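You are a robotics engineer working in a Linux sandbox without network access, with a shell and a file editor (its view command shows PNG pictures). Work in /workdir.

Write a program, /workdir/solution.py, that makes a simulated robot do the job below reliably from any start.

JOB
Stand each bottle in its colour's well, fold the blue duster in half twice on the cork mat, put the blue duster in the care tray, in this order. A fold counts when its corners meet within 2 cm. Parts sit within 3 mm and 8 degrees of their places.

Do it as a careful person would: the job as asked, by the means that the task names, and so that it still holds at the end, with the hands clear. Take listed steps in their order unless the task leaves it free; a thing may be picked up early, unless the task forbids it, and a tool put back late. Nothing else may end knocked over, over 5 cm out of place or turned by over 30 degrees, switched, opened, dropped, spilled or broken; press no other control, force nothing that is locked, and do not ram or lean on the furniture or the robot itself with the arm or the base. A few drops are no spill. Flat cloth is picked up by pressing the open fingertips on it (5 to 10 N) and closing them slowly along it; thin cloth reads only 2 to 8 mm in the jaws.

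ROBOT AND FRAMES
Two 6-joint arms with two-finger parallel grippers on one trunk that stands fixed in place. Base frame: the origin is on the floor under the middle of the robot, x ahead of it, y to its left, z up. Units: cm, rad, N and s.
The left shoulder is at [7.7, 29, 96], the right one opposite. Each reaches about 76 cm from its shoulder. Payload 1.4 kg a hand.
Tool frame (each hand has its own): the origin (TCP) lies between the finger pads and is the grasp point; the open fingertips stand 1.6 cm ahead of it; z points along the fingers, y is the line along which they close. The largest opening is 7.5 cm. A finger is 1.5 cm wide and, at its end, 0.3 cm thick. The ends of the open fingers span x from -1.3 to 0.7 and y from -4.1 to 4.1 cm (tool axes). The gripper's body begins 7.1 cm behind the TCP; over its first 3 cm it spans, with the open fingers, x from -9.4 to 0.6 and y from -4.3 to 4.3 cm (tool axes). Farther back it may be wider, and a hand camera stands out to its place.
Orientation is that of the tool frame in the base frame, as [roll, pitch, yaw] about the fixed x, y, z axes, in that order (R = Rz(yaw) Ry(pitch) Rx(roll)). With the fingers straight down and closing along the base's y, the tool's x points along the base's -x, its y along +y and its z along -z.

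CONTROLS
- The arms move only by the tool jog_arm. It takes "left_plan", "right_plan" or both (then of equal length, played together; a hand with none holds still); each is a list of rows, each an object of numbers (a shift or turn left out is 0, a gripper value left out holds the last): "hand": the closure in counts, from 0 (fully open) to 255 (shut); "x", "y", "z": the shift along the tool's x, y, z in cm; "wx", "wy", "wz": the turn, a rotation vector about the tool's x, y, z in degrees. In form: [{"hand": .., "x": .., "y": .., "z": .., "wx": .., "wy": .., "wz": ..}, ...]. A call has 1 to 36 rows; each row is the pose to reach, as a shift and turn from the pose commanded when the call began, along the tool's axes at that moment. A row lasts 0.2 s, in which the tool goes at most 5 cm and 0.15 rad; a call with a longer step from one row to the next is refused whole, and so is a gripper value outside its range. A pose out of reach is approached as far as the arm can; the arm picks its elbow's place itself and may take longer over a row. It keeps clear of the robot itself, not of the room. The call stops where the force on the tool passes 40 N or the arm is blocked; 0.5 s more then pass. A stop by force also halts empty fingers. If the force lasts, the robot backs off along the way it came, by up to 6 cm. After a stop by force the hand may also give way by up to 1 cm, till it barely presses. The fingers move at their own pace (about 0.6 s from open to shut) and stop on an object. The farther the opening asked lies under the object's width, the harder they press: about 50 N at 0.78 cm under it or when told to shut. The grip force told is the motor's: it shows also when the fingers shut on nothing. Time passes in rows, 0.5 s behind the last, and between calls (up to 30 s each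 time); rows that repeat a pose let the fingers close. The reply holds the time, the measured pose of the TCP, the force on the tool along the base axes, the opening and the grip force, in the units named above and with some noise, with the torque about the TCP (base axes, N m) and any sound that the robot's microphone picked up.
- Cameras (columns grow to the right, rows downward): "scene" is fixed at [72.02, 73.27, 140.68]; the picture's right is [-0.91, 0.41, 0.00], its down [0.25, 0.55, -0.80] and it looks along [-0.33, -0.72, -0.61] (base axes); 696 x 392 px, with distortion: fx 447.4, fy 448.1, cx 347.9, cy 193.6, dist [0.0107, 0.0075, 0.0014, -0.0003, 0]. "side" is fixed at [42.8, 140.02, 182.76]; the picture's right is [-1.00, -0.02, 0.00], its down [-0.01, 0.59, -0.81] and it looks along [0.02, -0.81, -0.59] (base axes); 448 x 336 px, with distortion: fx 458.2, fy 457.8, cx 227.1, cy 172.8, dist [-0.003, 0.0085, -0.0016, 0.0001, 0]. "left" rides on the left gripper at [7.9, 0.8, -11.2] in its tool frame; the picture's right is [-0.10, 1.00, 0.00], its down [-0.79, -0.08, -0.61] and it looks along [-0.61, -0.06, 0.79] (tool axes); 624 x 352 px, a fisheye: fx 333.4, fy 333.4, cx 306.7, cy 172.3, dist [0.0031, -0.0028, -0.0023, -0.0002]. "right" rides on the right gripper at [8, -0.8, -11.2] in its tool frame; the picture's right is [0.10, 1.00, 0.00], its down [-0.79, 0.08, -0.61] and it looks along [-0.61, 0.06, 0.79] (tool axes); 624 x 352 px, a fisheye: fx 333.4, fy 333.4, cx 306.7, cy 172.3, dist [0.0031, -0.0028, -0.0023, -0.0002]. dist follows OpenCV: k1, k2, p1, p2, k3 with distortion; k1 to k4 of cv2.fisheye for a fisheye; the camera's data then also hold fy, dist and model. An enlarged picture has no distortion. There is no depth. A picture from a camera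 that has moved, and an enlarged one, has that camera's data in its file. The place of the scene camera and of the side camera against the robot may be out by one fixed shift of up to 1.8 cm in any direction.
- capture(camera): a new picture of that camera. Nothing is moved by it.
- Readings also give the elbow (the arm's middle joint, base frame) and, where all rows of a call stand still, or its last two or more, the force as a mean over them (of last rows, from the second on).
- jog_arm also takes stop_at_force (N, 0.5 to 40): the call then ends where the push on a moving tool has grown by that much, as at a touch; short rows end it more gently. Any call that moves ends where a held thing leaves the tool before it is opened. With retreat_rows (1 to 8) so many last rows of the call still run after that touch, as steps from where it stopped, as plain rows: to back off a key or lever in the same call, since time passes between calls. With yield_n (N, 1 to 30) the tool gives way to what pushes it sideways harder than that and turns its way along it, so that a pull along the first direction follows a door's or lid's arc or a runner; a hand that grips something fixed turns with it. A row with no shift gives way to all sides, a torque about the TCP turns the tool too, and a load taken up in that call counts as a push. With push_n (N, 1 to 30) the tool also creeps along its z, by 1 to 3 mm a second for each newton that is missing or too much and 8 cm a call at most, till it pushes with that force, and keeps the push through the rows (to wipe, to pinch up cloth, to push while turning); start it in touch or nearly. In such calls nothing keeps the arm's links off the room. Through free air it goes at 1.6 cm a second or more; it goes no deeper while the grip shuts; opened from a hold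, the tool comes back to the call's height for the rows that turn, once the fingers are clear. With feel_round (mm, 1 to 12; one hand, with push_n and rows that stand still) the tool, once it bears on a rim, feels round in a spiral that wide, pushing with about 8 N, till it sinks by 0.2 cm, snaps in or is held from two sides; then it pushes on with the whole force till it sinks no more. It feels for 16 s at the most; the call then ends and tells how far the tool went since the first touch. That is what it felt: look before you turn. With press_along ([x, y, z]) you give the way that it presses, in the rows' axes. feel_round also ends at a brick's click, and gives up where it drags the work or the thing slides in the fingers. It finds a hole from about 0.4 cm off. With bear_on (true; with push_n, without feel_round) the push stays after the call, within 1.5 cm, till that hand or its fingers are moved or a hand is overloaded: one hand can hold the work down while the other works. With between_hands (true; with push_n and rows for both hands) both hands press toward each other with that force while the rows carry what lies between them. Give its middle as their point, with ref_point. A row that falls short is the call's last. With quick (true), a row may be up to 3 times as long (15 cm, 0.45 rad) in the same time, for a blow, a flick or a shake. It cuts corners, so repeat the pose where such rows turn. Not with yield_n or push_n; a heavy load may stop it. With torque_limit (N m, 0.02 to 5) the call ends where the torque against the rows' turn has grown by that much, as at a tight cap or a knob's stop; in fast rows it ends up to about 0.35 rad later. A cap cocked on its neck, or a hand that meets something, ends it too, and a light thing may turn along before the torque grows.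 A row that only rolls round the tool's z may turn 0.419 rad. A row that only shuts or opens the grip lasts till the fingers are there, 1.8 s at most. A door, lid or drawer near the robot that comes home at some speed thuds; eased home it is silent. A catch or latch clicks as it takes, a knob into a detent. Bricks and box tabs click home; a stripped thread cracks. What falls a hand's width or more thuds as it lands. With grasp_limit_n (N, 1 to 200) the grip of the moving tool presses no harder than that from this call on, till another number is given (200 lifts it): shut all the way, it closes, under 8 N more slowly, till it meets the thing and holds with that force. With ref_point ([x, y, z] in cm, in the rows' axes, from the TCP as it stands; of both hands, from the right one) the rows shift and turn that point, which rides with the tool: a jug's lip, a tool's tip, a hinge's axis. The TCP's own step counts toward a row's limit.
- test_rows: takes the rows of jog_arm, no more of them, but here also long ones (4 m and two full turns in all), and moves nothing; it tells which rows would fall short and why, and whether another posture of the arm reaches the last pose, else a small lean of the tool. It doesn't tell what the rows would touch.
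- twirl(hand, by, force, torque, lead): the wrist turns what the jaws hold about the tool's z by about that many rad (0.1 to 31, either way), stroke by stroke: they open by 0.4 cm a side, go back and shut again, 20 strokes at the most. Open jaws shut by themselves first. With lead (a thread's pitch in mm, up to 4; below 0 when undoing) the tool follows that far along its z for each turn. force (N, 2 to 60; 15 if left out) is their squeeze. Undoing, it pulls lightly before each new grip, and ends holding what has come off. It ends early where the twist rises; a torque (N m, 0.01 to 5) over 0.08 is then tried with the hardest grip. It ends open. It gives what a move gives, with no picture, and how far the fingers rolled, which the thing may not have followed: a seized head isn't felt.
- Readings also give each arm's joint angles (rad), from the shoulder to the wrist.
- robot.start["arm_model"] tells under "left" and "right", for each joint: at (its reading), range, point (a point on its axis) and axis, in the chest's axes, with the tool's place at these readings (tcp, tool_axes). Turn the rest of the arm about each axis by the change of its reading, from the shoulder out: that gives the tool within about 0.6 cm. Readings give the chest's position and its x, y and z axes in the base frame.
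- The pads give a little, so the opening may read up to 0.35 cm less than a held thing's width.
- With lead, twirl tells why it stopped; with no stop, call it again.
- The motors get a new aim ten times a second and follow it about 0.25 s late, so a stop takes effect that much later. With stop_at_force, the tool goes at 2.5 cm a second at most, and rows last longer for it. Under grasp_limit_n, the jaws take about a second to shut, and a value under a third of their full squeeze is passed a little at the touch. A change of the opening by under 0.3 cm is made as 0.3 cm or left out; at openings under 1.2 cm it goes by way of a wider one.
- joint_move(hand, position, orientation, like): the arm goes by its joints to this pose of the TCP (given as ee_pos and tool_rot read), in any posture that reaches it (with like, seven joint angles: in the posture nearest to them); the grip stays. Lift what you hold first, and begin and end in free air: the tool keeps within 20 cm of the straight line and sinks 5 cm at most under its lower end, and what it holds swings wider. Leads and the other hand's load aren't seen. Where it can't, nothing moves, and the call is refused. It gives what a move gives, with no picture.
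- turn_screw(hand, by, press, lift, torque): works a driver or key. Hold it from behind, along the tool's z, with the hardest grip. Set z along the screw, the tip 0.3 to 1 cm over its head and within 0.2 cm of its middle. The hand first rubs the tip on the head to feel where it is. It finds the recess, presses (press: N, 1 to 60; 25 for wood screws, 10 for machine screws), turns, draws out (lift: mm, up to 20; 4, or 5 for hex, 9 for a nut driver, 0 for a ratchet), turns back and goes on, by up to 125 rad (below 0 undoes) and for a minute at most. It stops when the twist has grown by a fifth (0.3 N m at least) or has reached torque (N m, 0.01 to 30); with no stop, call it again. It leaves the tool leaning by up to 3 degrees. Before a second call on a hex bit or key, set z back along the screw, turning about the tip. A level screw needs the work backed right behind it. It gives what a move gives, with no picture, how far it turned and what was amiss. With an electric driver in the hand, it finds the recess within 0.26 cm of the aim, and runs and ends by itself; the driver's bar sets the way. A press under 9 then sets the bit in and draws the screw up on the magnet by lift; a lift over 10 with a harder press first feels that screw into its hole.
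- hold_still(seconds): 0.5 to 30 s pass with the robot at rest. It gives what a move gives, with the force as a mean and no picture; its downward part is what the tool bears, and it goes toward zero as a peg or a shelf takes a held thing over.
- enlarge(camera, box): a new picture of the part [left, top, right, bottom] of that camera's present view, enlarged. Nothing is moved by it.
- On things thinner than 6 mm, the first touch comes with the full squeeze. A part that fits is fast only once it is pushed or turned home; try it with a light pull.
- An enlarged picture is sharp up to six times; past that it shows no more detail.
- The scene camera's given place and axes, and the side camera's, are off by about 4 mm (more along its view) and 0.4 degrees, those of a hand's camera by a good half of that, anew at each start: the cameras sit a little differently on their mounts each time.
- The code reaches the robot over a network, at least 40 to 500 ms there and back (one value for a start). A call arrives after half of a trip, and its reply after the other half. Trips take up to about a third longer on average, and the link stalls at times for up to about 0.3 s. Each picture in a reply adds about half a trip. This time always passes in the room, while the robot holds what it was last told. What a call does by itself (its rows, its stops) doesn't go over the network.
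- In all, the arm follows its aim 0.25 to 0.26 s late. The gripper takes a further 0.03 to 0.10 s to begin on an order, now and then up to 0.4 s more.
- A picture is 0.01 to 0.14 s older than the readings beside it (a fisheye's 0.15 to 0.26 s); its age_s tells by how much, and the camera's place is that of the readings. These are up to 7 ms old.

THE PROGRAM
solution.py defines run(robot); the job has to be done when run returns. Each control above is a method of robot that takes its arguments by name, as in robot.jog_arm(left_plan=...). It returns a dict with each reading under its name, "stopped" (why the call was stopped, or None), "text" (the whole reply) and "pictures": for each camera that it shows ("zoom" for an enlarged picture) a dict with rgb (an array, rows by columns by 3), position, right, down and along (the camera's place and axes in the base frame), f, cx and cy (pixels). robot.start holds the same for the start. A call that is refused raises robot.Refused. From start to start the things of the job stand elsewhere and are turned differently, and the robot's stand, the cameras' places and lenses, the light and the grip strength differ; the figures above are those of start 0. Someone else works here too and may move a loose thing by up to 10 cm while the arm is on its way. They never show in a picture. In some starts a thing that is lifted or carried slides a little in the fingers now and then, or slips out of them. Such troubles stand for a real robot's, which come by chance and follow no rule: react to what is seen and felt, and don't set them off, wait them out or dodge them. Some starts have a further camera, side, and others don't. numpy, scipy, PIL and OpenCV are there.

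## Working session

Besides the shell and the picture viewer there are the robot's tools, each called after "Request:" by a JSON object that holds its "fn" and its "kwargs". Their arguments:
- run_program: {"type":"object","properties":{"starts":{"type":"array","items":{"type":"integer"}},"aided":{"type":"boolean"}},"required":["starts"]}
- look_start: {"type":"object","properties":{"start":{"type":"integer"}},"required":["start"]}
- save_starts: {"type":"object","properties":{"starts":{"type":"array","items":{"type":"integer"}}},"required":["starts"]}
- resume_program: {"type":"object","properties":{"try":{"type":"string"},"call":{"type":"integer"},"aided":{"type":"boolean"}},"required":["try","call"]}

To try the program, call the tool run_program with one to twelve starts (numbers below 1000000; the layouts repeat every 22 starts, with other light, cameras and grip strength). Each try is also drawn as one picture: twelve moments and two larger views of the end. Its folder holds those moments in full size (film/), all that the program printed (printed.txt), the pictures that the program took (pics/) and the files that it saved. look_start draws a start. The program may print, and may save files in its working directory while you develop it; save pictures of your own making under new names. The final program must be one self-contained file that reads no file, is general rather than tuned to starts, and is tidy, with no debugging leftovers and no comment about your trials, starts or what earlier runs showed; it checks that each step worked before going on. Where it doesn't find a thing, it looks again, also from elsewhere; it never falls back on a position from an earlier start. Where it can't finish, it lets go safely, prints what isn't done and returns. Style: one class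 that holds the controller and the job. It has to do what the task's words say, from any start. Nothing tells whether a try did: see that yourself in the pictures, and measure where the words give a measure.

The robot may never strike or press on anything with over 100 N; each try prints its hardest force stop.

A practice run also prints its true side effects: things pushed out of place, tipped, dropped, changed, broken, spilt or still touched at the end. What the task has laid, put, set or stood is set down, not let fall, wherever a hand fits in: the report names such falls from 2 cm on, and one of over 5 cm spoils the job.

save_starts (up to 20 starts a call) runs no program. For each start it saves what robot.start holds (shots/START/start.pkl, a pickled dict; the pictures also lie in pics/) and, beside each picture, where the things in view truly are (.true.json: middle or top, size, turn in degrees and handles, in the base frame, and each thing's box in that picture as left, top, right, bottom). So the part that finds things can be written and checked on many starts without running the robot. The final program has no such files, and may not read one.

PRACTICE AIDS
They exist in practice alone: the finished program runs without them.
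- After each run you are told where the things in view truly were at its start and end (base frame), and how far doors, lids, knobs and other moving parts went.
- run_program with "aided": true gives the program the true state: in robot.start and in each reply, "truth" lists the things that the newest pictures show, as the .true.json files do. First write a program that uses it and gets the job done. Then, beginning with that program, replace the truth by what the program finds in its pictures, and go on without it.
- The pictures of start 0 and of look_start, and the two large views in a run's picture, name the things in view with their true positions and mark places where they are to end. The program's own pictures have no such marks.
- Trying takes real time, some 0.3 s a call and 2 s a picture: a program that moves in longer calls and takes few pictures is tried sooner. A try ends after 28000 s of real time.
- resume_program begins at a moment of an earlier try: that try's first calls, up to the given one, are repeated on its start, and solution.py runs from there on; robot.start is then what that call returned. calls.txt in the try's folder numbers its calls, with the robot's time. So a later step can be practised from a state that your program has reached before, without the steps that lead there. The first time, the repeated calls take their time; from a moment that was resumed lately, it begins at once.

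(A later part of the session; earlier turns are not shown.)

View /tmp/s.png

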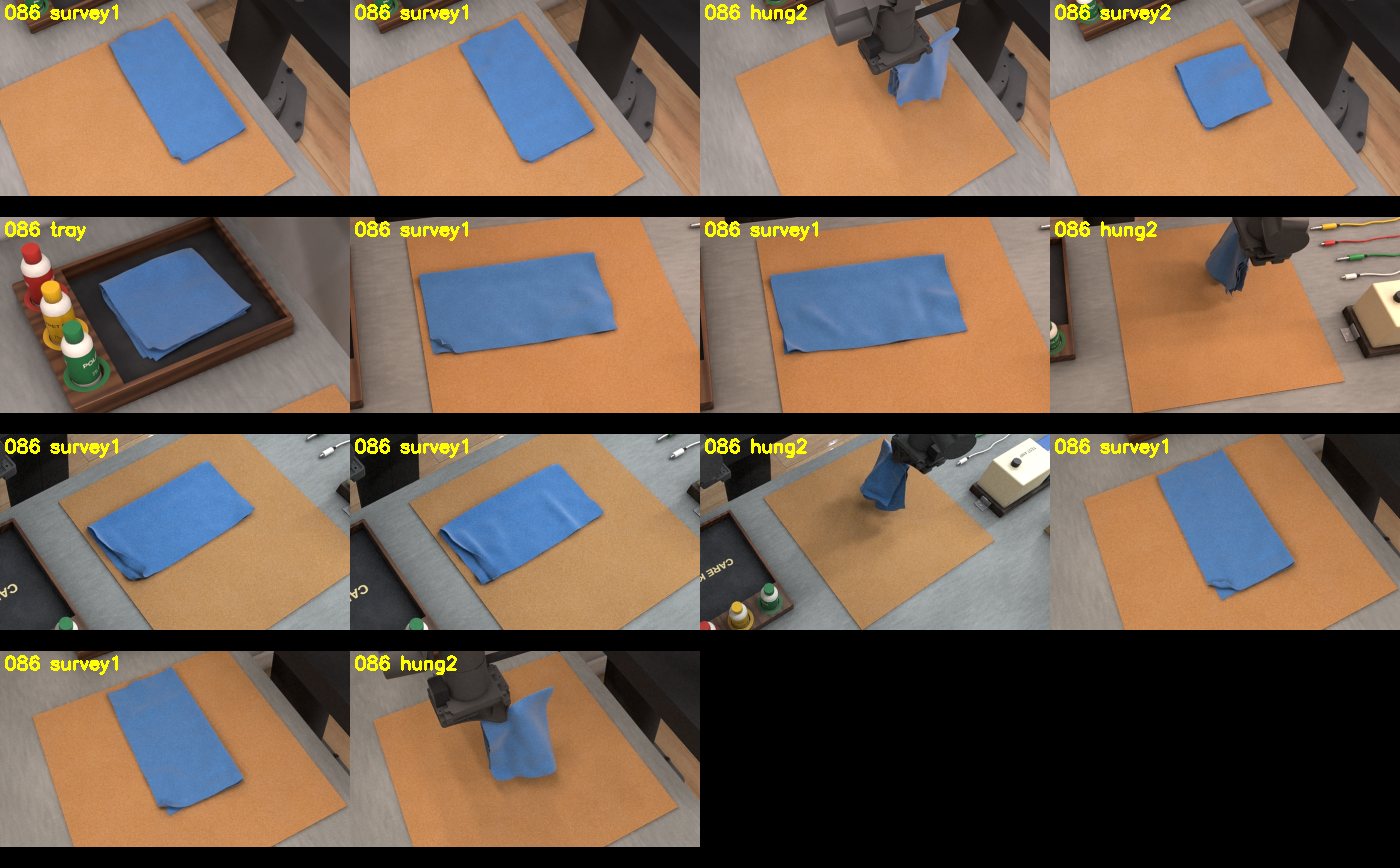

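```bash
cd /workdir; wc -l src/*.py dev/*.py; cat src/60_fold.py
```

```text
    89 src/00_head.py
   383 src/10_geom.py
    75 src/20_outline.py
   403 src/30_ctl.py
   355 src/40_bottles.py
   187 src/50_duster.py
   202 src/60_fold.py
    19 dev/armchk.py
    19 dev/armfit.py
    27 dev/armfit2.py
    27 dev/armfit3.py
    18 dev/b.py
    21 dev/callpics.py
    13 dev/chk.py
     7 dev/cp.py
    21 dev/crop.py
   114 dev/ctl.py
    18 dev/curls.py
    16 dev/dg.py
    20 dev/drift.py
    64 dev/e1.py
    90 dev/e2.py
    55 dev/e3.py
    28 dev/e4.py
    31 dev/e5.py
    35 dev/edges.py
    17 dev/elbow.py
    14 dev/ex.py
    14 dev/exp.py
    10 dev/fc.py
    18 dev/feet.py
    15 dev/geo2.py
   102 dev/harness.py
  1694 dev/job.py
    52 dev/kin.py
    11 dev/kit.py
    20 dev/maps.py
    47 dev/mock.py
     8 dev/multi.py
     6 dev/pics.py
     6 dev/ps.py
    23 dev/replay.py
    17 dev/shorts.py
    11 dev/sum.py
    16 dev/t.py
    21 dev/tools.py
    19 dev/top.py
    16 dev/tops.py
    13 dev/tray.py
     7 dev/why.py
  4514 total
    # ------------------------------------------------------------ opening and folding the duster

    def work_place(self):
        """Where the open duster's near right corner belongs: on the mat, with all in reach."""
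        corner = rectangle(self.mat, self.mat_yaw, MAT_SIDE - 2.6)[0]
        return np.array([max(corner[0], self.arms["right"].base[0] + 28), corner[1]])

    def hang(self, wishes):
        """Lift the duster clear of the mat, square it to the robot and pull it taut.

        Returns the span between the hands, or 0 if only one holds it."""
        tips = np.array([self.tip(hand) for hand in wishes])
        first, half = tips.mean(0), (tips[0] - tips[-1]) * [0.5, 0.5, 0]
        last = self.on_mat(self.work_place() + [-6, DUSTER_SIDE / 2], DUSTER_SIDE + 3.5)
        spin = UP * wrap(np.pi / 2 - bearing(half))
        self.lead({hand: [first + (last - first) * [part ** 2, part, np.sin(part * np.pi / 2)]
                          + side * turn(spin * part) @ half for part in (0.25, 0.5, 0.75, 1)]
                   for hand, side in zip(wishes, (1, -1))}, wishes)
        if self.holds_duster(*HANDS):
            half = np.array([0, 0.7 * DUSTER_SIDE, 0])
            self.lead({"left": [last + half], "right": [last - half]}, wishes, stop_at_force=6)
        return norm(self.tip("left") - self.tip("right")) * self.holds_duster(*HANDS)

    def draw_out(self, wishes):
        """Hang the duster up and draw it out over the mat, away from the robot, as far as what
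        hangs under the hands is long. Returns the starts of the hands' lanes."""
        span = self.hang(wishes) - 0.7
        if idle := [hand for hand in HANDS if not self.holds_duster(hand)]:
            self.travel({hand: self.lookout(hand, 0.1) for hand in idle}, FULL_OPENING)
        right = self.work_place() + [0, 9 if idle else np.clip((DUSTER_SIDE - span) / 2, -2, 5)]
        lanes = {"left": right + [0, 6 if idle else max(span, 18)], "right": right}
        lanes = {hand: lanes[hand] for hand in HANDS if hand not in idle}
        path = DRAW_BY_CORNER if idle else DRAW_BY_DIAGONAL if span > DUSTER_SIDE else DRAW_BY_EDGE
        self.sweep(lanes, AHEAD, path, wishes, 3.5)
        self.duster_place = self.work_place() + DUSTER_SIDE / 2
        return lanes

    def take_tip(self, hand, duster, cost, holding):
        """Pinch the best tip of the outline that the hand can reach. Tells whether there was one."""
        for tip in tips_by(duster, cost)[:3]:
            spots = {hand: spot_at_tip(duster, tip, self.v['deep'])}
            apart = all(norm(spots[hand].anchor - self.tip(other)[:2]) > 8 for other in holding)
            if stances := apart and self.pinch_stances(spots, holding):
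                self.planned(duster, spots)
                self.pinch(spots, stances, duster, 1.5)
                return True
        return False

    def spread(self, duster, keeper):
        """Hang the duster up by two tips and draw it out. Returns the hand that still holds it.

        What hangs lowest and then trails is a corner. The free hand takes that, and the other
        lets go in its turn, till the two hold the ends of one edge."""
        if keeper:
            hand, held = HANDS[keeper == "left"], self.tip(keeper)
            order = keeper, hand
            for again in (False, True):
                duster = self.survey_duster(keeper) if again else duster
                if (not self.take_tip(hand, duster, lambda p: p[:, 0] + 0.15 * abs(p[:, 1] - held[1]), [keeper])
                        or self.holds_duster(hand)):
                    break
        else:
            order = "right", "left"
            for hand, side in zip(order, (1, -1)):
                self.take_tip(hand, duster, lambda p: 0.5 * p[:, 0] + side * p[:, 1],
                              list(filter(self.holds_duster, HANDS)))
        holders = list(filter(self.holds_duster, HANDS))
        if not holders:
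            return None
        spin = wrap(np.pi / 2 - bearing(self.tip("left") - self.tip("right"))) * (len(holders) - 1)
        if len(holders) == 1:
            other = HANDS[holders == ["left"]]
            self.travel({other: self.lookout(other, 0.1)}, FULL_OPENING)
        self.draw_out({hand: upright(np.clip(self.stance(hand)[2] + spin, -1.2, 1.2)) for hand in holders})
        holders = list(filter(self.holds_duster, order))
        self.let_go(holders[:-1])
        return holders[-1] if holders else None

    def fold_in_half(self, duster, box):
        """Pinch the open duster at both ends of its middle line and lift that, so that the halves
        hang side by side; then lay them down toward the robot. Tells whether it came to that."""
        middle = 0.5 if box.size[0] > DUSTER_SIDE - 0.9 else (HALF_SIDE - 0.1) / box.size[0]
        if not self.try_pinch({hand: ridge(box.at(middle, 0.5 + side * 0.43), box.left, facing=bearing(-side * box.left))
                               for hand, side in SIDES.items()}, duster):
            return False
        self.stage("pinched1")
        span = norm(self.tip("left") - self.tip("right"))
        right = self.work_place() + [0, (DUSTER_SIDE - span) / 2]
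        lanes = {"left": right + [0, span], "right": right}
        wishes = {hand: upright(-side * np.pi / 2) for hand, side in SIDES.items()}
        self.sweep(lanes, AHEAD, [(16, 9), (17, 17.5)], {hand: wish + [0.2, 0, 0] for hand, wish in wishes.items()}, 3)
        self.stage("hung1")
        self.sweep(lanes, AHEAD, [(15.5, 14), (11, 8), (6, 4), (2.5, 2.5)],
                   {hand: wish + [0.5, 0, 0] for hand, wish in wishes.items()}, 3)
        held = self.holds_duster(*HANDS)
        self.release(dict.fromkeys(HANDS, -1.5 * AHEAD), 3.0)
        self.duster_place = self.work_place() + [HALF_SIDE / 2, DUSTER_SIDE / 2]
        return held

    def iron_corners(self, duster, box):
        """Stroke the halved duster's loose corners flat: one finger holds, the other goes outward."""
        for hand, side in SIDES.items():
            inward = -unit(box.ahead + side * box.left)
            self.try_pinch({hand: scoop(box.at(1, side > 0), inward, 5.6, 1.3, step=self.v["istep"], end=7.0)}, duster, 3.0)
            self.stage("ironed")
            self.travel({hand: self.lookout(hand, 0.1)}, FULL_OPENING)

    def fold_strip(self, duster, box):
        """Fold the halved duster in the same way, with one hand. Tells whether it came to that.

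        Only at the first crease does a pinch take both layers. The ridge that it leaves is pinched
        again, farther and farther along, till the hand has it near its middle."""
        hand, facing, start = "left", bearing(box.ahead), box.at(0, 0.5)
        if not self.try_pinch({hand: ridge(start + self.v["inset"] * box.ahead, box.ahead, 7.0, facing)}, duster, 1.5):
            return False
        stances = {hand: self.stance(hand)}
        start = start + box.left * ((self.tip(hand)[:2] - start) @ box.left)
        for distance, height in self.v["walk"]:
            self.set_fingers([hand], 5.0)
            place = {hand: start + distance * box.ahead}
            stances = self.stances_for([{hand: self.on_mat(place[hand], height)}], {hand: upright(facing)}, stances, place)[0]
            self.move({hand: [self.tip_pose(self.tip(hand) + 1.5 * UP, stances[hand]),
                              *(self.hover(place, level, stances)[hand] for level in (4, height + 1))]}, 2.0)
            self.settle(self.hover(place, height, stances), 0.2)
            self.jog({hand: [make_row(opening=opening) for opening in (4, 3, 2, 1, 0)]})
            self.set_fingers([hand], 0)
            self.note("PINCH walk", self.opening(hand))
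            self.shift(hand, 1.5 * UP)
        self.stage("pinched2")
        lane = {hand: self.work_place() + [distance + 1.5, 8]}
        self.lead({hand: [self.tip(hand) + 6 * UP]}, {hand: upright(facing)}, 3)
        self.sweep(lane, across(AHEAD), [(10, 17), (15, 17.5)], {hand: upright(0)}, 3)
        self.stage("hung2")
        self.sweep(lane, across(AHEAD), [(13.5, 14), (8.5, 8), (3.5, 4), (0, 2.8)], {hand: np.array([0, self.v["lean2"], 0])}, 3)
        held = self.holds_duster(hand)
        self.release({hand: -1.5 * across(AHEAD)}, 3.0)
        self.duster_place = self.work_place() + [HALF_SIDE / 2 + 1.5, 12]
        return held

    def stow(self, duster, box):
        """Take the folded duster by its last crease and draw it over the rim into the tray.

        Tells whether it came to that."""
        rim = box.at(self.v["part3"], 0)
        if self.v["ridge3"]:
            spot = ridge(rim + self.v["ridge3"] * box.left, box.left, facing=bearing(box.left), sight=9)
        else:
            spot = scoop(rim, box.left, self.v["bite3"], 3.6, bearing(box.ahead), step=0.3)
        if not self.try_pinch({"right": spot}, duster, 1.5):
            return False
        self.stage("pinched3")
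        self.sweep({"right": self.tip("right")[:2]}, -box.left, [(3, 3), (9, 6)], {"right": self.stance("right")})
        self.find_tray([self.look(name) for name in self.fixed])
        ahead = direction(self.tray.yaw)
        way = -across(ahead)
        self.sweep({"right": self.tray.bed + (self.v["part3"] - 0.5) * HALF_SIDE * ahead}, way,
                   [(-12, 6), (-7.5, 5), (-4, 3.5), (self.v["end3"], 2.4)],
                   {"right": np.r_[-0.5 * way, self.tray.yaw + spot.facing - bearing(box.ahead)]})
        held = self.holds_duster("right")
        self.duster_place = self.tray.bed
        self.stage("in3")
        self.release({"right": self.v["wipe3"] * way}, 3.0)
        return held

    def look_into_tray(self):
        self.travel({"right": self.reachable("right", at_height(self.tray.bed - [8, 0], self.bench + 22), 0.0)}, FULL_OPENING)
        return self.look_at_duster(["right"])

    def fold_and_stow_duster(self):
        folds, keeper, ironed = 0, None, False
        for _ in range(self.rounds):
            if self.state["t"] > self.v["until"]:
                break
            if not keeper:
                self.let_go(HANDS)
            duster = self.survey_duster(keeper)
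            box = box_of(duster)
            shown = folds_shown(box)
            self.note("BOX", folds, keeper, shown, box.at(0, 0) - self.mat[:2], np.degrees(bearing(box.ahead)), box.size, box.filled)
            self.stage("survey%d" % folds, at=duster.middle, size=32)
            if keeper and duster.area > 0.7 * DUSTER_SIDE ** 2:
                keeper = None
            elif folds == shown == 2:
                self.save()
                if self.stow(duster, box):
                    box = box_of(self.look_into_tray())
                    self.note("BOX tray", box.at(0.5, 0.5) - self.tray.bed, np.degrees(bearing(box.ahead)), box.size, box.filled)
                    self.stage("tray", at=self.tray.bed, size=26)
                    return
            elif folds and shown == 1 and self.v["iron"] and not ironed:
                self.save()
                self.iron_corners(duster, box)
                ironed = True
            elif folds and shown == 1:
                self.save()
                folds = 1 + self.fold_strip(duster, box)
            elif shown == 0 and not keeper:
                self.save()
                folds, ironed = int(self.fold_in_half(duster, box)), False
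            else:
                folds, keeper = 0, self.spread(duster, keeper)
        raise Unfinished("the duster could not be folded and put in the tray")
```

```bash
cd /workdir; cat src/00_head.py src/30_ctl.py
```

```text
"""Stand three bottles in their wells, fold the duster twice on the cork mat, put it in the tray.

Lengths are in cm and angles in rad unless a name says otherwise. All places are in a world
frame that is tied to the cork mat: its edges locate the fixed cameras and calibrate both arms.
"""
import itertools
import time
from types import SimpleNamespace

import cv2
import numpy as np
from scipy import ndimage
from scipy.optimize import least_squares
from scipy.spatial.transform import Rotation

HANDS = ("left", "right")
SIDES = {"left": 1, "right": -1}
UP = np.array([0.0, 0.0, 1.0])
AHEAD = np.array([1.0, 0.0])
DOWN = np.diag([-1.0, 1.0, -1.0])
SQUARE = np.array([[-0.5, -0.5], [0.5, -0.5], [0.5, 0.5], [-0.5, 0.5]])

# The gripper.
FULL_OPENING = 7.5
FINGERTIP = np.array([0.2, 0.0, 1.6])
STEADYING_TIME = 0.35  # s: a hand camera's picture is older than the readings
# Balls (x, y, z, radius in tool axes) that hold the hand behind its fingers, camera included.
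HAND_BALLS = np.array([
    [-2, -2.2, -8.6, 2.7], [-2, 2.2, -8.6, 2.7], [-7, -2.2, -8.6, 2.7], [-7, 2.2, -8.6, 2.7],
    [-4.4, 0, -12.5, 3.8], [-4.4, 0, -17, 4.2], [-9, 0, -17, 3.8],
    [1.5, 0, -12, 1.1], [3.5, 0, -12, 1.1], [5.5, 0, -12, 1.1], [8.2, 0, -11.7, 2.0]])
# The same for one finger, with y counted from its pad.
FINGER_BALLS = np.array([[0, 0.2, 0.9, 0.7], [-0.8, 0.4, -1, 1.1], [-1.8, 0.7, -3.2, 1.6],
                         [-2.5, 1.0, -5.6, 2.1], [-6, 1.0, -5.8, 2.0]])

# Balls at the corners by which the arms meet each other: in the axes of the tool, of the wrist's
# last and first link, and of the forearm.
TOOL_CORNERS = np.array([[-0.8, 3.6, 0.5, 0.5], [0, 5.3, -2.5, 0.5], [-1.4, 6.4, -8.8, 0.1],
                         [-5.1, 7.0, -6.2, 0.4], [-9.6, 5.8, -6.3, 0.5], [-9.2, 1.9, -9.9, 0.3],
                         [0, 1.4, -9.4, 0.4]])
ARM_CORNERS = (
    np.r_[TOOL_CORNERS, TOOL_CORNERS * [1, -1, 1, 1],
          [[-4.4, 0, -11.4, 1.7], [-4.7, 0, -15.9, 3], [1.4, 0, -12.3, 0.6], [5, 0, -12.8, 0.4],
           [9, 0, -12.2, 0.9]]],
    np.array([[-1.2, 0, -1.4, 2.9]]),
    np.array([[-7.1, 0, 0.5, 3.1], [-6.8, 0, -2.3, 3], [1.2, 0, -1.4, 2.5]]),
    np.array([[0.2, 0, 0.6, 4.8], [-0.4, 0, -3.5, 3.8], [-0.4, 0, -8.7, 2.5], [-0.9, 0, -13.8, 2.7],
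              [0, 0, -19.7, 4], [0, 2.2, -24, 5], [0, -2.2, -24, 5]]))

# How far out from a shoulder and how far up a hand camera meets the shelf and the arm's column.
SHELF_CORNER, COLUMN_CORNER = (12.0, -7.0), (8.0, 9.0)

HANDS_APART = 2.5
SPARE_MARGINS = np.array([0.1] * 6 + [0.15, 0.2, 0.2])
WRIST_GIVE = 0.001  # rad for each N cm on the wrist's pitch joint

# Sizes of the things of the job.
MAT_SIDE, MAT_THICKNESS = 42.0, 0.3
COLOURS = ("red", "yellow", "green")
BOTTLE_RADIUS, BOTTLE_HEIGHT, LABEL_SPAN = 1.78, 10.8, (2.5, 7.5)
CAP_RADIUS, CAP_SPAN, CAP_MIDDLE = 1.04, (8.95, 10.75), 9.85
RING_RADII = 2.07, 2.8
TRAY_SIZE, TRAY_HEIGHT, TRAY_FLOOR = np.array([29.6, 23.6]), 3.0, 0.6
BED_SIDE, WELLS_FROM_TRAY_MIDDLE, WELLS_FROM_TRAY_BED = 22.0, 11.6, 14.6

# How a bottle is handled: height of the grip on it, opening of the fingers, their force in N,
# the hand's distance for a last look, and the lift that clears the tray's rim.
BOTTLE_GRASP_HEIGHT, BOTTLE_OPENING, BOTTLE_GRIP, STAND_OFF, CARRY_HEIGHT = 5.8, 6.0, 40, 8.5, 4.0
FLATTEST_HOLD, LONGEST_SLIDE, SWING_HEIGHT = 0.8, 1.5, 13.0

# The duster's side, the cells of its map, and the push in N for a pinch.
DUSTER_SIDE, HALF_SIDE, SIZE_TOLERANCE, MAP_STEP = 29.7, 14.7, 1.2, 0.2
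PINCH_FORCE = 7

# Ways of the fingertips that draw the hanging duster out: distances ahead and heights.
DRAW_BY_EDGE = (-6, 27), (2, 21.5), (14, 10), (21, 4.5), (25, 3)
DRAW_BY_DIAGONAL = (-5, 21), (3, 16), (12, 7), (18, 3)
DRAW_BY_CORNER = (-3, 35), (6, 30), (18, 19), (25, 10)

# Spread of an arm's errors: joint offsets, sag of three joints, base shift, base turn,
# shift and turn of the hand camera on its mount.
ARM_SPREAD = np.r_[[0.035] * 6, [0.01] * 3, [2.0] * 3, [0.015] * 3, [0.2] * 3, [0.005] * 3]
CAMERA_SPREAD = np.r_[[1.0] * 3, [0.007] * 3]


class Unfinished(Exception):
    """A step of the job could not be done."""


class CareKitJob:
    """The controller of both arms and the job that they do."""

    def __init__(self, robot):
        self.robot = robot
        self.state = robot.start
        chest = np.array(self.state["chest position"])
        self.arms = {h: arm_geometry(self.state["arm_model"][h], chest) for h in HANDS}
        self.errors = {h: np.zeros(len(ARM_SPREAD)) for h in HANDS}
        self.edges_seen = {h: [] for h in HANDS}
        self.fixed = [name for name in robot.start["pictures"] if name not in HANDS]
        self.errors.update({name: np.zeros(6) for name in self.fixed})
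        self.gains = {name: np.ones(3, np.float32) for name in self.errors}
        self.views = {name: self.make_view(name, picture)
                      for name, picture in robot.start["pictures"].items()}
        self.mounts = {h: (self.views[h].given[0] - self.reading(h)[0]) @ self.reading(h)[1] for h in HANDS}
        self.mat = self.mat_yaw = self.bench = self.duster_place = None
        self.bottles, self.wells, self.seated, self.tray = {}, {}, set(), None
        self.dropped, self.lying, self.grip = set(), {}, None

    # ------------------------------------------------------------ cameras and calibration

    def make_view(self, name, picture):
        axes = np.array([picture[key] for key in ("right", "down", "along")], float).T
        view = SimpleNamespace(
            name=name, rgb=picture["rgb"] * self.gains[name],
            given=(np.array(picture["position"], float), Rotation.from_matrix(axes).as_matrix()),
            focal=np.array([picture["f"], picture.get("fy", picture["f"])]),
            centre=np.array([picture["cx"], picture["cy"]]),
            dist=np.array(picture.get("dist", np.zeros(5)), float),
            fisheye=picture.get("model") == "fisheye",
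            tool=self.reading(name) if name in HANDS else None)
        return self.locate(view)

    def camera_pose(self, view, error):
        position, axes = view.given
        if view.tool is None:
            return position + error[:3], turn(error[3:]) @ axes
        real = true_pose(self.arms[view.name], error, *view.tool)
        mount = view.tool[1].T
        return (real[0] + real[1] @ (mount @ (position - view.tool[0]) + error[15:18]),
                real[1] @ turn(error[18:]) @ mount @ axes)

    def locate(self, view):
        view.position, view.axes = self.camera_pose(view, self.errors[view.name])
        return view

    def mat_corners(self):
        return at_height(rectangle(self.mat, self.mat_yaw, MAT_SIDE), self.mat[2])

    def find_mat(self):
        """Search the fixed cameras' pictures for a cork square, then fit it and them exactly."""
        step, chest = 0.6, np.array(self.state["chest position"])
        grid = plane_grid(chest + [50, 0, 0], 66, step)
        cells = plane_grid(np.zeros(2), 0.62 * MAT_SIDE, step)
        best = -np.inf
        for z in chest[2] - np.arange(10, 36, 1.5):
            warm = sum(np.nan_to_num(np.clip(sample(
                warmth(self.views[name].rgb), project(self.views[name], at_height(grid, z))),
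                0.02, 0.2) - 0.11) for name in self.fixed).astype(np.float32)
            for yaw in np.radians(np.arange(-12, 13, 3)):
                depth = MAT_SIDE / 2 - abs(cells @ turn(UP * yaw)[:2, :2]).max(-1)
                template = np.sign(depth) * (abs(depth) < 2.5)
                score = cv2.filter2D(warm, -1, template.astype(np.float32))
                if score.max() > best:
                    best = score.max()
                    self.mat = at_height(grid.reshape(-1, 2)[score.argmax()], z)
                    self.mat_yaw = yaw
        for reach in (14, 6, 3):
            self.fit_mat(reach)
        self.bench, self.duster_place = self.mat[2] - MAT_THICKNESS, self.mat[:2]

    def balance(self, view):
        """Set a camera's colour gains so that the bench round the mat comes out mid grey."""
        corners = rectangle(self.mat, self.mat_yaw, MAT_SIDE + 4)
        band = np.linspace(corners, np.roll(corners, 1, 0), 40)
        values = np.nan_to_num(sample(view.rgb, project(view, at_height(band, self.bench))))
        values = values[(abs(warmth(values)) < 0.13) & (values.sum(-1) > 150)]
        if len(values) > 10:
            gain = (125 / np.median(values, 0)).astype(np.float32)
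            self.gains[view.name] *= gain
            view.rgb *= gain

    def look(self, name):
        """A new picture. One from a hand is taken once the arm has stopped swinging, and also
        refines that arm's calibration."""
        for _ in range(5):
            time.sleep(STEADYING_TIME * (name in HANDS))
            view = self.make_view(name, self.robot.capture(camera=name)["pictures"][name])
            if name not in HANDS:
                break
            if norm(view.tool[0] + view.tool[1] @ self.mounts[name] - view.given[0]) < 0.15:
                self.calibrate(view)
                break
            self.state = self.robot.hold_still(seconds=0.7)
        self.views[name] = view
        return view

    def look_closer(self, name, points):
        """An enlarged picture that holds these points, as far as the camera sees them."""
        size = self.views[name].rgb.shape[1::-1]
        pixels = project(self.views[name], points).reshape(-1, 2)
        low, high = np.clip([pixels.min(0), pixels.max(0)], 0, size)
        if (high - low).min() < 12:
            return self.look(name)
        reply = self.robot.enlarge(camera=name, box=[int(edge) for edge in (*low, *high)])
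        return self.make_view(name, reply["pictures"]["zoom"])

    def fit_mat(self, reach):
        middle, yaw = self.mat, self.mat_yaw
        seen = {name: mat_edge_rays(self.views[name], self.mat_corners(), reach)
                for name in self.fixed}
        seen = {name: edges for name, edges in seen.items() if edges}
        if not seen:
            raise Unfinished("the cork mat was not found")

        def misfit(x):
            parts = [x[4:] / np.tile(CAMERA_SPREAD, len(seen))]
            for error, (name, (rays, ends)) in zip(x[4:].reshape(-1, 6), seen.items()):
                moved = (ends - middle) @ turn(UP * x[3]).T + middle + x[:3]
                miss = edge_misfit(*self.camera_pose(self.views[name], error), rays, moved)
                parts.append(np.arcsinh(miss / 0.5))
            return np.concatenate(parts)

        start = np.concatenate([np.zeros(4)] + [self.errors[name] for name in seen])
        x = least_squares(misfit, start, x_scale="jac").x
        self.mat, self.mat_yaw = middle + x[:3], yaw + x[3]
        for error, name in zip(x[4:].reshape(-1, 6), seen):
            self.errors[name] = error
            self.locate(self.views[name])

    def calibrate(self, view):
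        """Refine an arm's errors by the mat's edges in one more picture of its camera."""
        hand, seen = view.name, self.edges_seen[view.name]

        def misfit(x, pictures):
            error = x * ARM_SPREAD
            return np.concatenate([x] + [
                np.arcsinh(edge_misfit(*self.camera_pose(v, error), *edges)) * 3 / len(edges[0]) ** 0.5
                for v, edges in pictures])

        seen[:] = seen[:4] + seen[4:][-6:]
        for reach in (36, 12, 4) if not seen else (16, 5) if len(seen) < 4 else (6,):
            edges = mat_edge_rays(view, self.mat_corners(), reach)
            if edges is None:
                return
            fit = least_squares(misfit, self.errors[hand] / ARM_SPREAD,
                                args=(seen + [(view, edges)],), max_nfev=12)
            self.errors[hand] = fit.x * ARM_SPREAD
            self.locate(view)
        seen.append((view, edges))

    # ------------------------------------------------------------ moving

    def reading(self, hand):
        return (np.array(self.state[hand + "_ee_pos"], float),
                Rotation.from_euler("xyz", self.state[hand + "_tool_rot"]).as_matrix())

    def pose(self, hand):
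        return true_pose(self.arms[hand], self.errors[hand], *self.reading(hand))

    def opening(self, hand):
        return self.state[hand + "_gripper_width"]

    def jog(self, plans, **options):
        self.state = self.robot.jog_arm(**{h + "_plan": rows for h, rows in plans.items()}, **options)
        return self.state["stopped"] or ("out of reach" if "out of reach" in self.state["text"] else None)

    def move(self, paths, speed=4.0, opening=None, **options):
        """Lead hands in step along straight lines through world poses, `speed` cm a row; they
        start and stop at half of that, to swing less.

        Returns why the robot stopped early, or None."""
        begin = {hand: self.reading(hand) for hand in paths}
        track = {hand: [begin[hand]] for hand in paths}
        stops = list(zip(*paths.values()))
        for goals in stops:
            legs = {}
            for hand, goal in zip(paths, goals):
                position, axes = read_pose(self.arms[hand], self.errors[hand], *goal)
                start = track[hand][-1]
                legs[hand] = start, position - start[0], turn_vector(start[1].T @ axes)
            count = int(max(max(norm(shift) / speed, norm(spin) / 0.14)
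                            for _, shift, spin in legs.values())) + 1
            parts = np.unique([*range(1, count + 1), *[0.5] * (goals is stops[0]),
                               *[count - 0.5] * (goals is stops[-1])]) / count
            for hand, (start, shift, spin) in legs.items():
                track[hand] += [(start[0] + shift * part, start[1] @ turn(spin * part)) for part in parts]
        for first in range(0, len(track[hand]) - 1, 36):
            plans = {}
            for hand, poses in track.items():
                origin, axes = poses[first]
                plans[hand] = [make_row(axes.T @ (p - origin), turn_vector(axes.T @ r), opening)
                               for p, r in poses[first + 1:first + 37]]
            if stopped := self.jog(plans, **options):
                return stopped
        return None

    def shift(self, hand, by, **options):
        position, axes = self.pose(hand)
        return self.move({hand: [(position + by, axes)]}, **options)

    def settle(self, goals, within=0.12):
        """Work off what the soft joints leave of the way to these poses."""
        for _ in range(4):
            off = {hand: [goal] for hand, goal in goals.items()
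                   if norm(self.pose(hand)[0] - goal[0]) > within}
            if not off or self.move(off):
                return

    def set_fingers(self, hands, opening, **options):
        return self.jog({hand: [make_row(opening=opening)] for hand in hands}, **options)

    def margins(self, hand, pose):
        """How far a world pose stays from the arm's limits and its camera from the robot's body."""
        arm, error = self.arms[hand], self.errors[hand]
        real = true_pose(arm, error, *pose)
        position, axes = 2 * pose[0] - real[0], pose[1] @ real[1].T @ pose[1]
        camera = position + axes @ HAND_BALLS[-1, :3] - arm.base
        shelf = max(camera[0] - SHELF_CORNER[0], camera[2] - SHELF_CORNER[1])
        column = max(norm(camera[:2]) - COLUMN_CORNER[0], camera[2] - COLUMN_CORNER[1])
        return np.append(inverse(arm, position, axes)[1], [shelf / 8, column / 8])

    def margin(self, hand, pose):
        return self.margins(hand, pose).min()

    def outward(self, hand, point):
        return bearing(point[:2] - self.arms[hand].base[:2])

    def reachable(self, hand, position, tilt=0.3, roll=0.0, heading=None):
        """The pose at this place whose lean is nearest to `tilt` and well within reach."""
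        heading = self.outward(hand, position) if heading is None else heading
        poses = [(np.asarray(position, float), tool_axes(heading, lean, roll))
                 for lean in sorted(np.arange(0, 1.7, 0.06), key=lambda lean: abs(lean - tilt))]
        return max(poses, key=lambda pose: min(self.margin(hand, pose), 0.14))

    def body(self, hand, pose, opening):
        """Centres and radii of balls that hold the fingers, the hand and the forearm."""
        finger = FINGER_BALLS + [0, opening / 2, 0, 0]
        balls = np.r_[finger, finger * [1, -1, 1, 1], HAND_BALLS]
        arm = self.arms[hand]
        points = forward(arm, inverse(arm, *pose)[0])[2]
        return (np.r_[pose[0] + balls[:, :3] @ pose[1].T, np.linspace(points[3], points[2], 5)],
                np.r_[balls[:, 3], [4.5] * 5])

    def ground(self, place):
        """The point under a place on the tray's floor, the mat or the bench."""
        if abs((place[:2] - self.mat[:2]) @ turn(UP * self.mat_yaw)[:2, :2]).max() < MAT_SIDE / 2:
            return at_height(place, self.mat[2])
        local = abs((place[:2] - self.tray.middle) @ turn(UP * self.tray.yaw)[:2, :2])
        return at_height(place, self.bench + TRAY_FLOOR * (local < TRAY_SIZE / 2).all())

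    def past_rim(self, places):
        """How far places are inside the tray's bed (above 0) or outside the tray (below 0)."""
        axes = turn(UP * self.tray.yaw)[:2, :2]
        inside = BED_SIDE / 2 - abs((places[..., :2] - self.tray.bed) @ axes).max(-1)
        outside = abs((places[..., :2] - self.tray.middle) @ axes) - TRAY_SIZE / 2
        return np.maximum(inside, 0) - norm(np.maximum(outside, 0))

    def clearance(self, centres, radii, ignore=None):
        """Least gap between balls and the bench, the tray and the bottles."""
        gaps = [centres[:, 2] - self.bench]
        if self.tray is not None:
            past = self.past_rim(centres)
            gaps += [np.hypot(past, np.maximum(gaps[0] - TRAY_HEIGHT, 0)), gaps[0] - TRAY_FLOOR * (past > 0)]
        for colour, foot in self.bottles.items():
            if colour != ignore:
                aside, above = norm(centres[:, :2] - foot[:2]), centres[:, 2] - foot[2]
                for radius, top in ((BOTTLE_RADIUS, CAP_SPAN[0]), (CAP_RADIUS, CAP_SPAN[1])):
                    gaps.append(norm(np.maximum(np.c_[aside - radius, above - top], 0)))
        return (np.min(gaps, 0) - radii).min()

    def gaps(self, poses):
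        """Gaps between the arms at these poses; a hand without one stays where it is."""
        return gaps_between(*(arm_corners(self.arms[hand], *(poses.get(hand) or self.pose(hand)))
                              for hand in HANDS))

    def stances_for(self, places, wishes, start=None, level=()):
        """Stances near to those wished that put hands' fingertips at each of these sets of points,
        within reach and clear of each other and the room, and what they lack of that.

        A hand without a point stays where it is. A `level` one has both fingertips equally high."""
        hands = list(places[0])
        still = {hand: self.pose(hand) for hand in HANDS if hand not in hands}

        def misfit(x):
            stances, soft, hard = dict(zip(hands, x.reshape(-1, 3))), [], []
            for hand, stance in stances.items():
                soft += [*(stance - wishes[hand]) * [1, 1, 1 + (hand in level)],
                         20 * (hand in level) * stance_axes(stance)[2, 1]]
            for tips in places:
                poses = {hand: self.tip_pose(tips[hand], stances[hand]) for hand in hands}
                for hand, (position, axes) in poses.items():
                    hard += [*(25 * (SPARE_MARGINS - self.margins(hand, (position, axes)))),
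                             1.2 - self.clearance(position + HAND_BALLS[:, :3] @ axes.T, HAND_BALLS[:, 3])]
                hard += list(HANDS_APART - self.gaps(poses | still))
            return np.r_[soft, np.maximum(hard, 0)]

        def descend(x):
            fit = least_squares(lambda change: misfit(x + change), 0 * x, x_scale=0.3, ftol=1e-3, max_nfev=30)
            return fit.cost, x + fit.x, fit.fun

        guesses = [[start[hand]] if start else
                   [wishes[hand] + np.r_[lean * direction(self.outward(hand, tip)), 0] for lean in (0, 0.7)]
                   for hand, tip in places[0].items()]
        _, best, misfits = min((descend(np.concatenate(guess)) for guess in itertools.product(*guesses)),
                               key=lambda fit: fit[0])
        return dict(zip(hands, best.reshape(-1, 3))), misfits[4 * len(hands):].max()

    @staticmethod
    def tip_pose(tip, stance):
        axes = stance_axes(stance)
        return tip - axes @ FINGERTIP, axes

    def tip(self, hand):
        position, axes = self.pose(hand)
        return position + axes @ FINGERTIP

    def stance(self, hand):
        position, axes = self.pose(hand)
        stance, outward = stance_of(axes), self.outward(hand, position)
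        return np.r_[stance[:2], outward + wrap(stance[2] - outward)]

    def lead(self, ways, wishes=None, speed=3.5, **options):
        """Lead fingertips in step along straight lines through points, while the hands turn
        evenly into the stances wished."""
        if not ways:
            return None
        first = {hand: self.stance(hand) for hand in ways}
        wishes = wishes or {hand: upright(stance[2]) for hand, stance in first.items()}
        points = np.array([[self.tip(hand), *way] for hand, way in ways.items()])
        turns = max(norm(wishes[hand] - first[hand]) for hand in ways)
        lengths = norm(np.diff(points, axis=1)).max(0) + 0.01
        counts = (lengths * max(1 / 7, turns / lengths.sum() / 0.5)).astype(int) + 1
        steps = np.concatenate([np.linspace(points[:, k], points[:, k + 1], count + 1)[1:]
                                for k, count in enumerate(counts)])
        stances, paths = first, {hand: [] for hand in ways}
        for k, step in enumerate(steps):
            left = 1 - (k + 1) / len(steps)
            tips = dict(zip(ways, step))
            stances = self.stances_for([tips], {h: wishes[h] + left * (first[h] - wishes[h]) for h in ways},
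                                       stances)[0]
            for hand in ways:
                paths[hand].append(self.tip_pose(tips[hand], stances[hand]))
        return self.move(paths, speed=speed, **options)

    def joint_path(self, hand, goal, paces):
        """Poses along a turn of all joints, arched upward as far as the way needs. With `paces`
        under 1 the arm swings and the wrist rolls early, over 1 late."""
        def room(pose):
            return min(self.clearance(*self.body(hand, pose, 5)), 3 + 8 * self.margins(hand, pose)[-2:].min())

        arm, start = self.arms[hand], self.pose(hand)
        first, last = inverse(arm, *start)[0], inverse(arm, *goal)[0]
        parts = np.linspace(0, 1, 13)[1:-1]
        enough, paths = min(3.0, room(start), room(goal)) - 0.3, []
        for lift in (0, 0.12, 0.25, 0.4, 0.55):
            joints = first + parts[:, None] ** np.r_[paces[0], [1] * 4, paces[1]] * (last - first)
            joints[:, 1] -= lift * np.sin(np.pi * parts) ** 0.5
            path = [forward(arm, angles)[:2] for angles in joints]
            paths.append((min(map(room, path)), path))
            if paths[-1][0] > enough:
                break
        return max(paths, key=lambda option: option[0])[1] + [goal]

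    def travel(self, goals, opening=None):
        """Move hands through free air to these poses, past each other."""
        options = []
        for paces in itertools.product((1, 3, 0.4), (1, 0.3, 3)):
            paths = {hand: self.joint_path(hand, goal, paces) for hand, goal in goals.items()}
            gaps = [self.gaps(dict(zip(paths, poses))).min() for poses in zip(*paths.values())]
            options.append((min(gaps), paces, paths))
            if min(gaps) > min(HANDS_APART, gaps[0], gaps[-1]) - 0.3:
                break
        _, paces, paths = max(options, key=lambda option: option[0])
        length = max(norm(self.pose(h)[0] - goal[0]) + 30 * norm(turn_vector(self.pose(h)[1].T @ goal[1]))
                     for h, goal in goals.items())
        every = 2 if length > 60 or paces != (1, 1) else 3 if length > 20 else 6
        return self.move({hand: path[every - 1::every] for hand, path in paths.items()},
                         speed=4.8, opening=opening)

    def lookout(self, hand, heading, out=22.0, height=23.0):
        """A pose near the shoulder from which the hand's camera overlooks the bench."""
        place = self.arms[hand].base[:2] + out * direction(heading)
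        return self.reachable(hand, at_height(place, self.bench + height), 0.0)

    def get_bearings(self):
        """Find the mat and calibrate the cameras and the arms by it."""
        self.find_mat()
        for hand in HANDS:
            self.calibrate(self.views[hand])
        for view in self.views.values():
            self.balance(view)
        toward = {hand: self.outward(hand, self.mat) for hand in HANDS}
        for left, right in (((toward["left"] - 0.2, 33, 17), (toward["right"] - 0.25, 36, 21)),
                            ((toward["left"] + 0.3, 22, 23), (toward["right"] - 0.5, 22, 23))):
            self.travel({"left": self.lookout("left", *left), "right": self.lookout("right", *right)})
            for hand in HANDS:
                self.look(hand)

    def note(self, *values):
        pass
```

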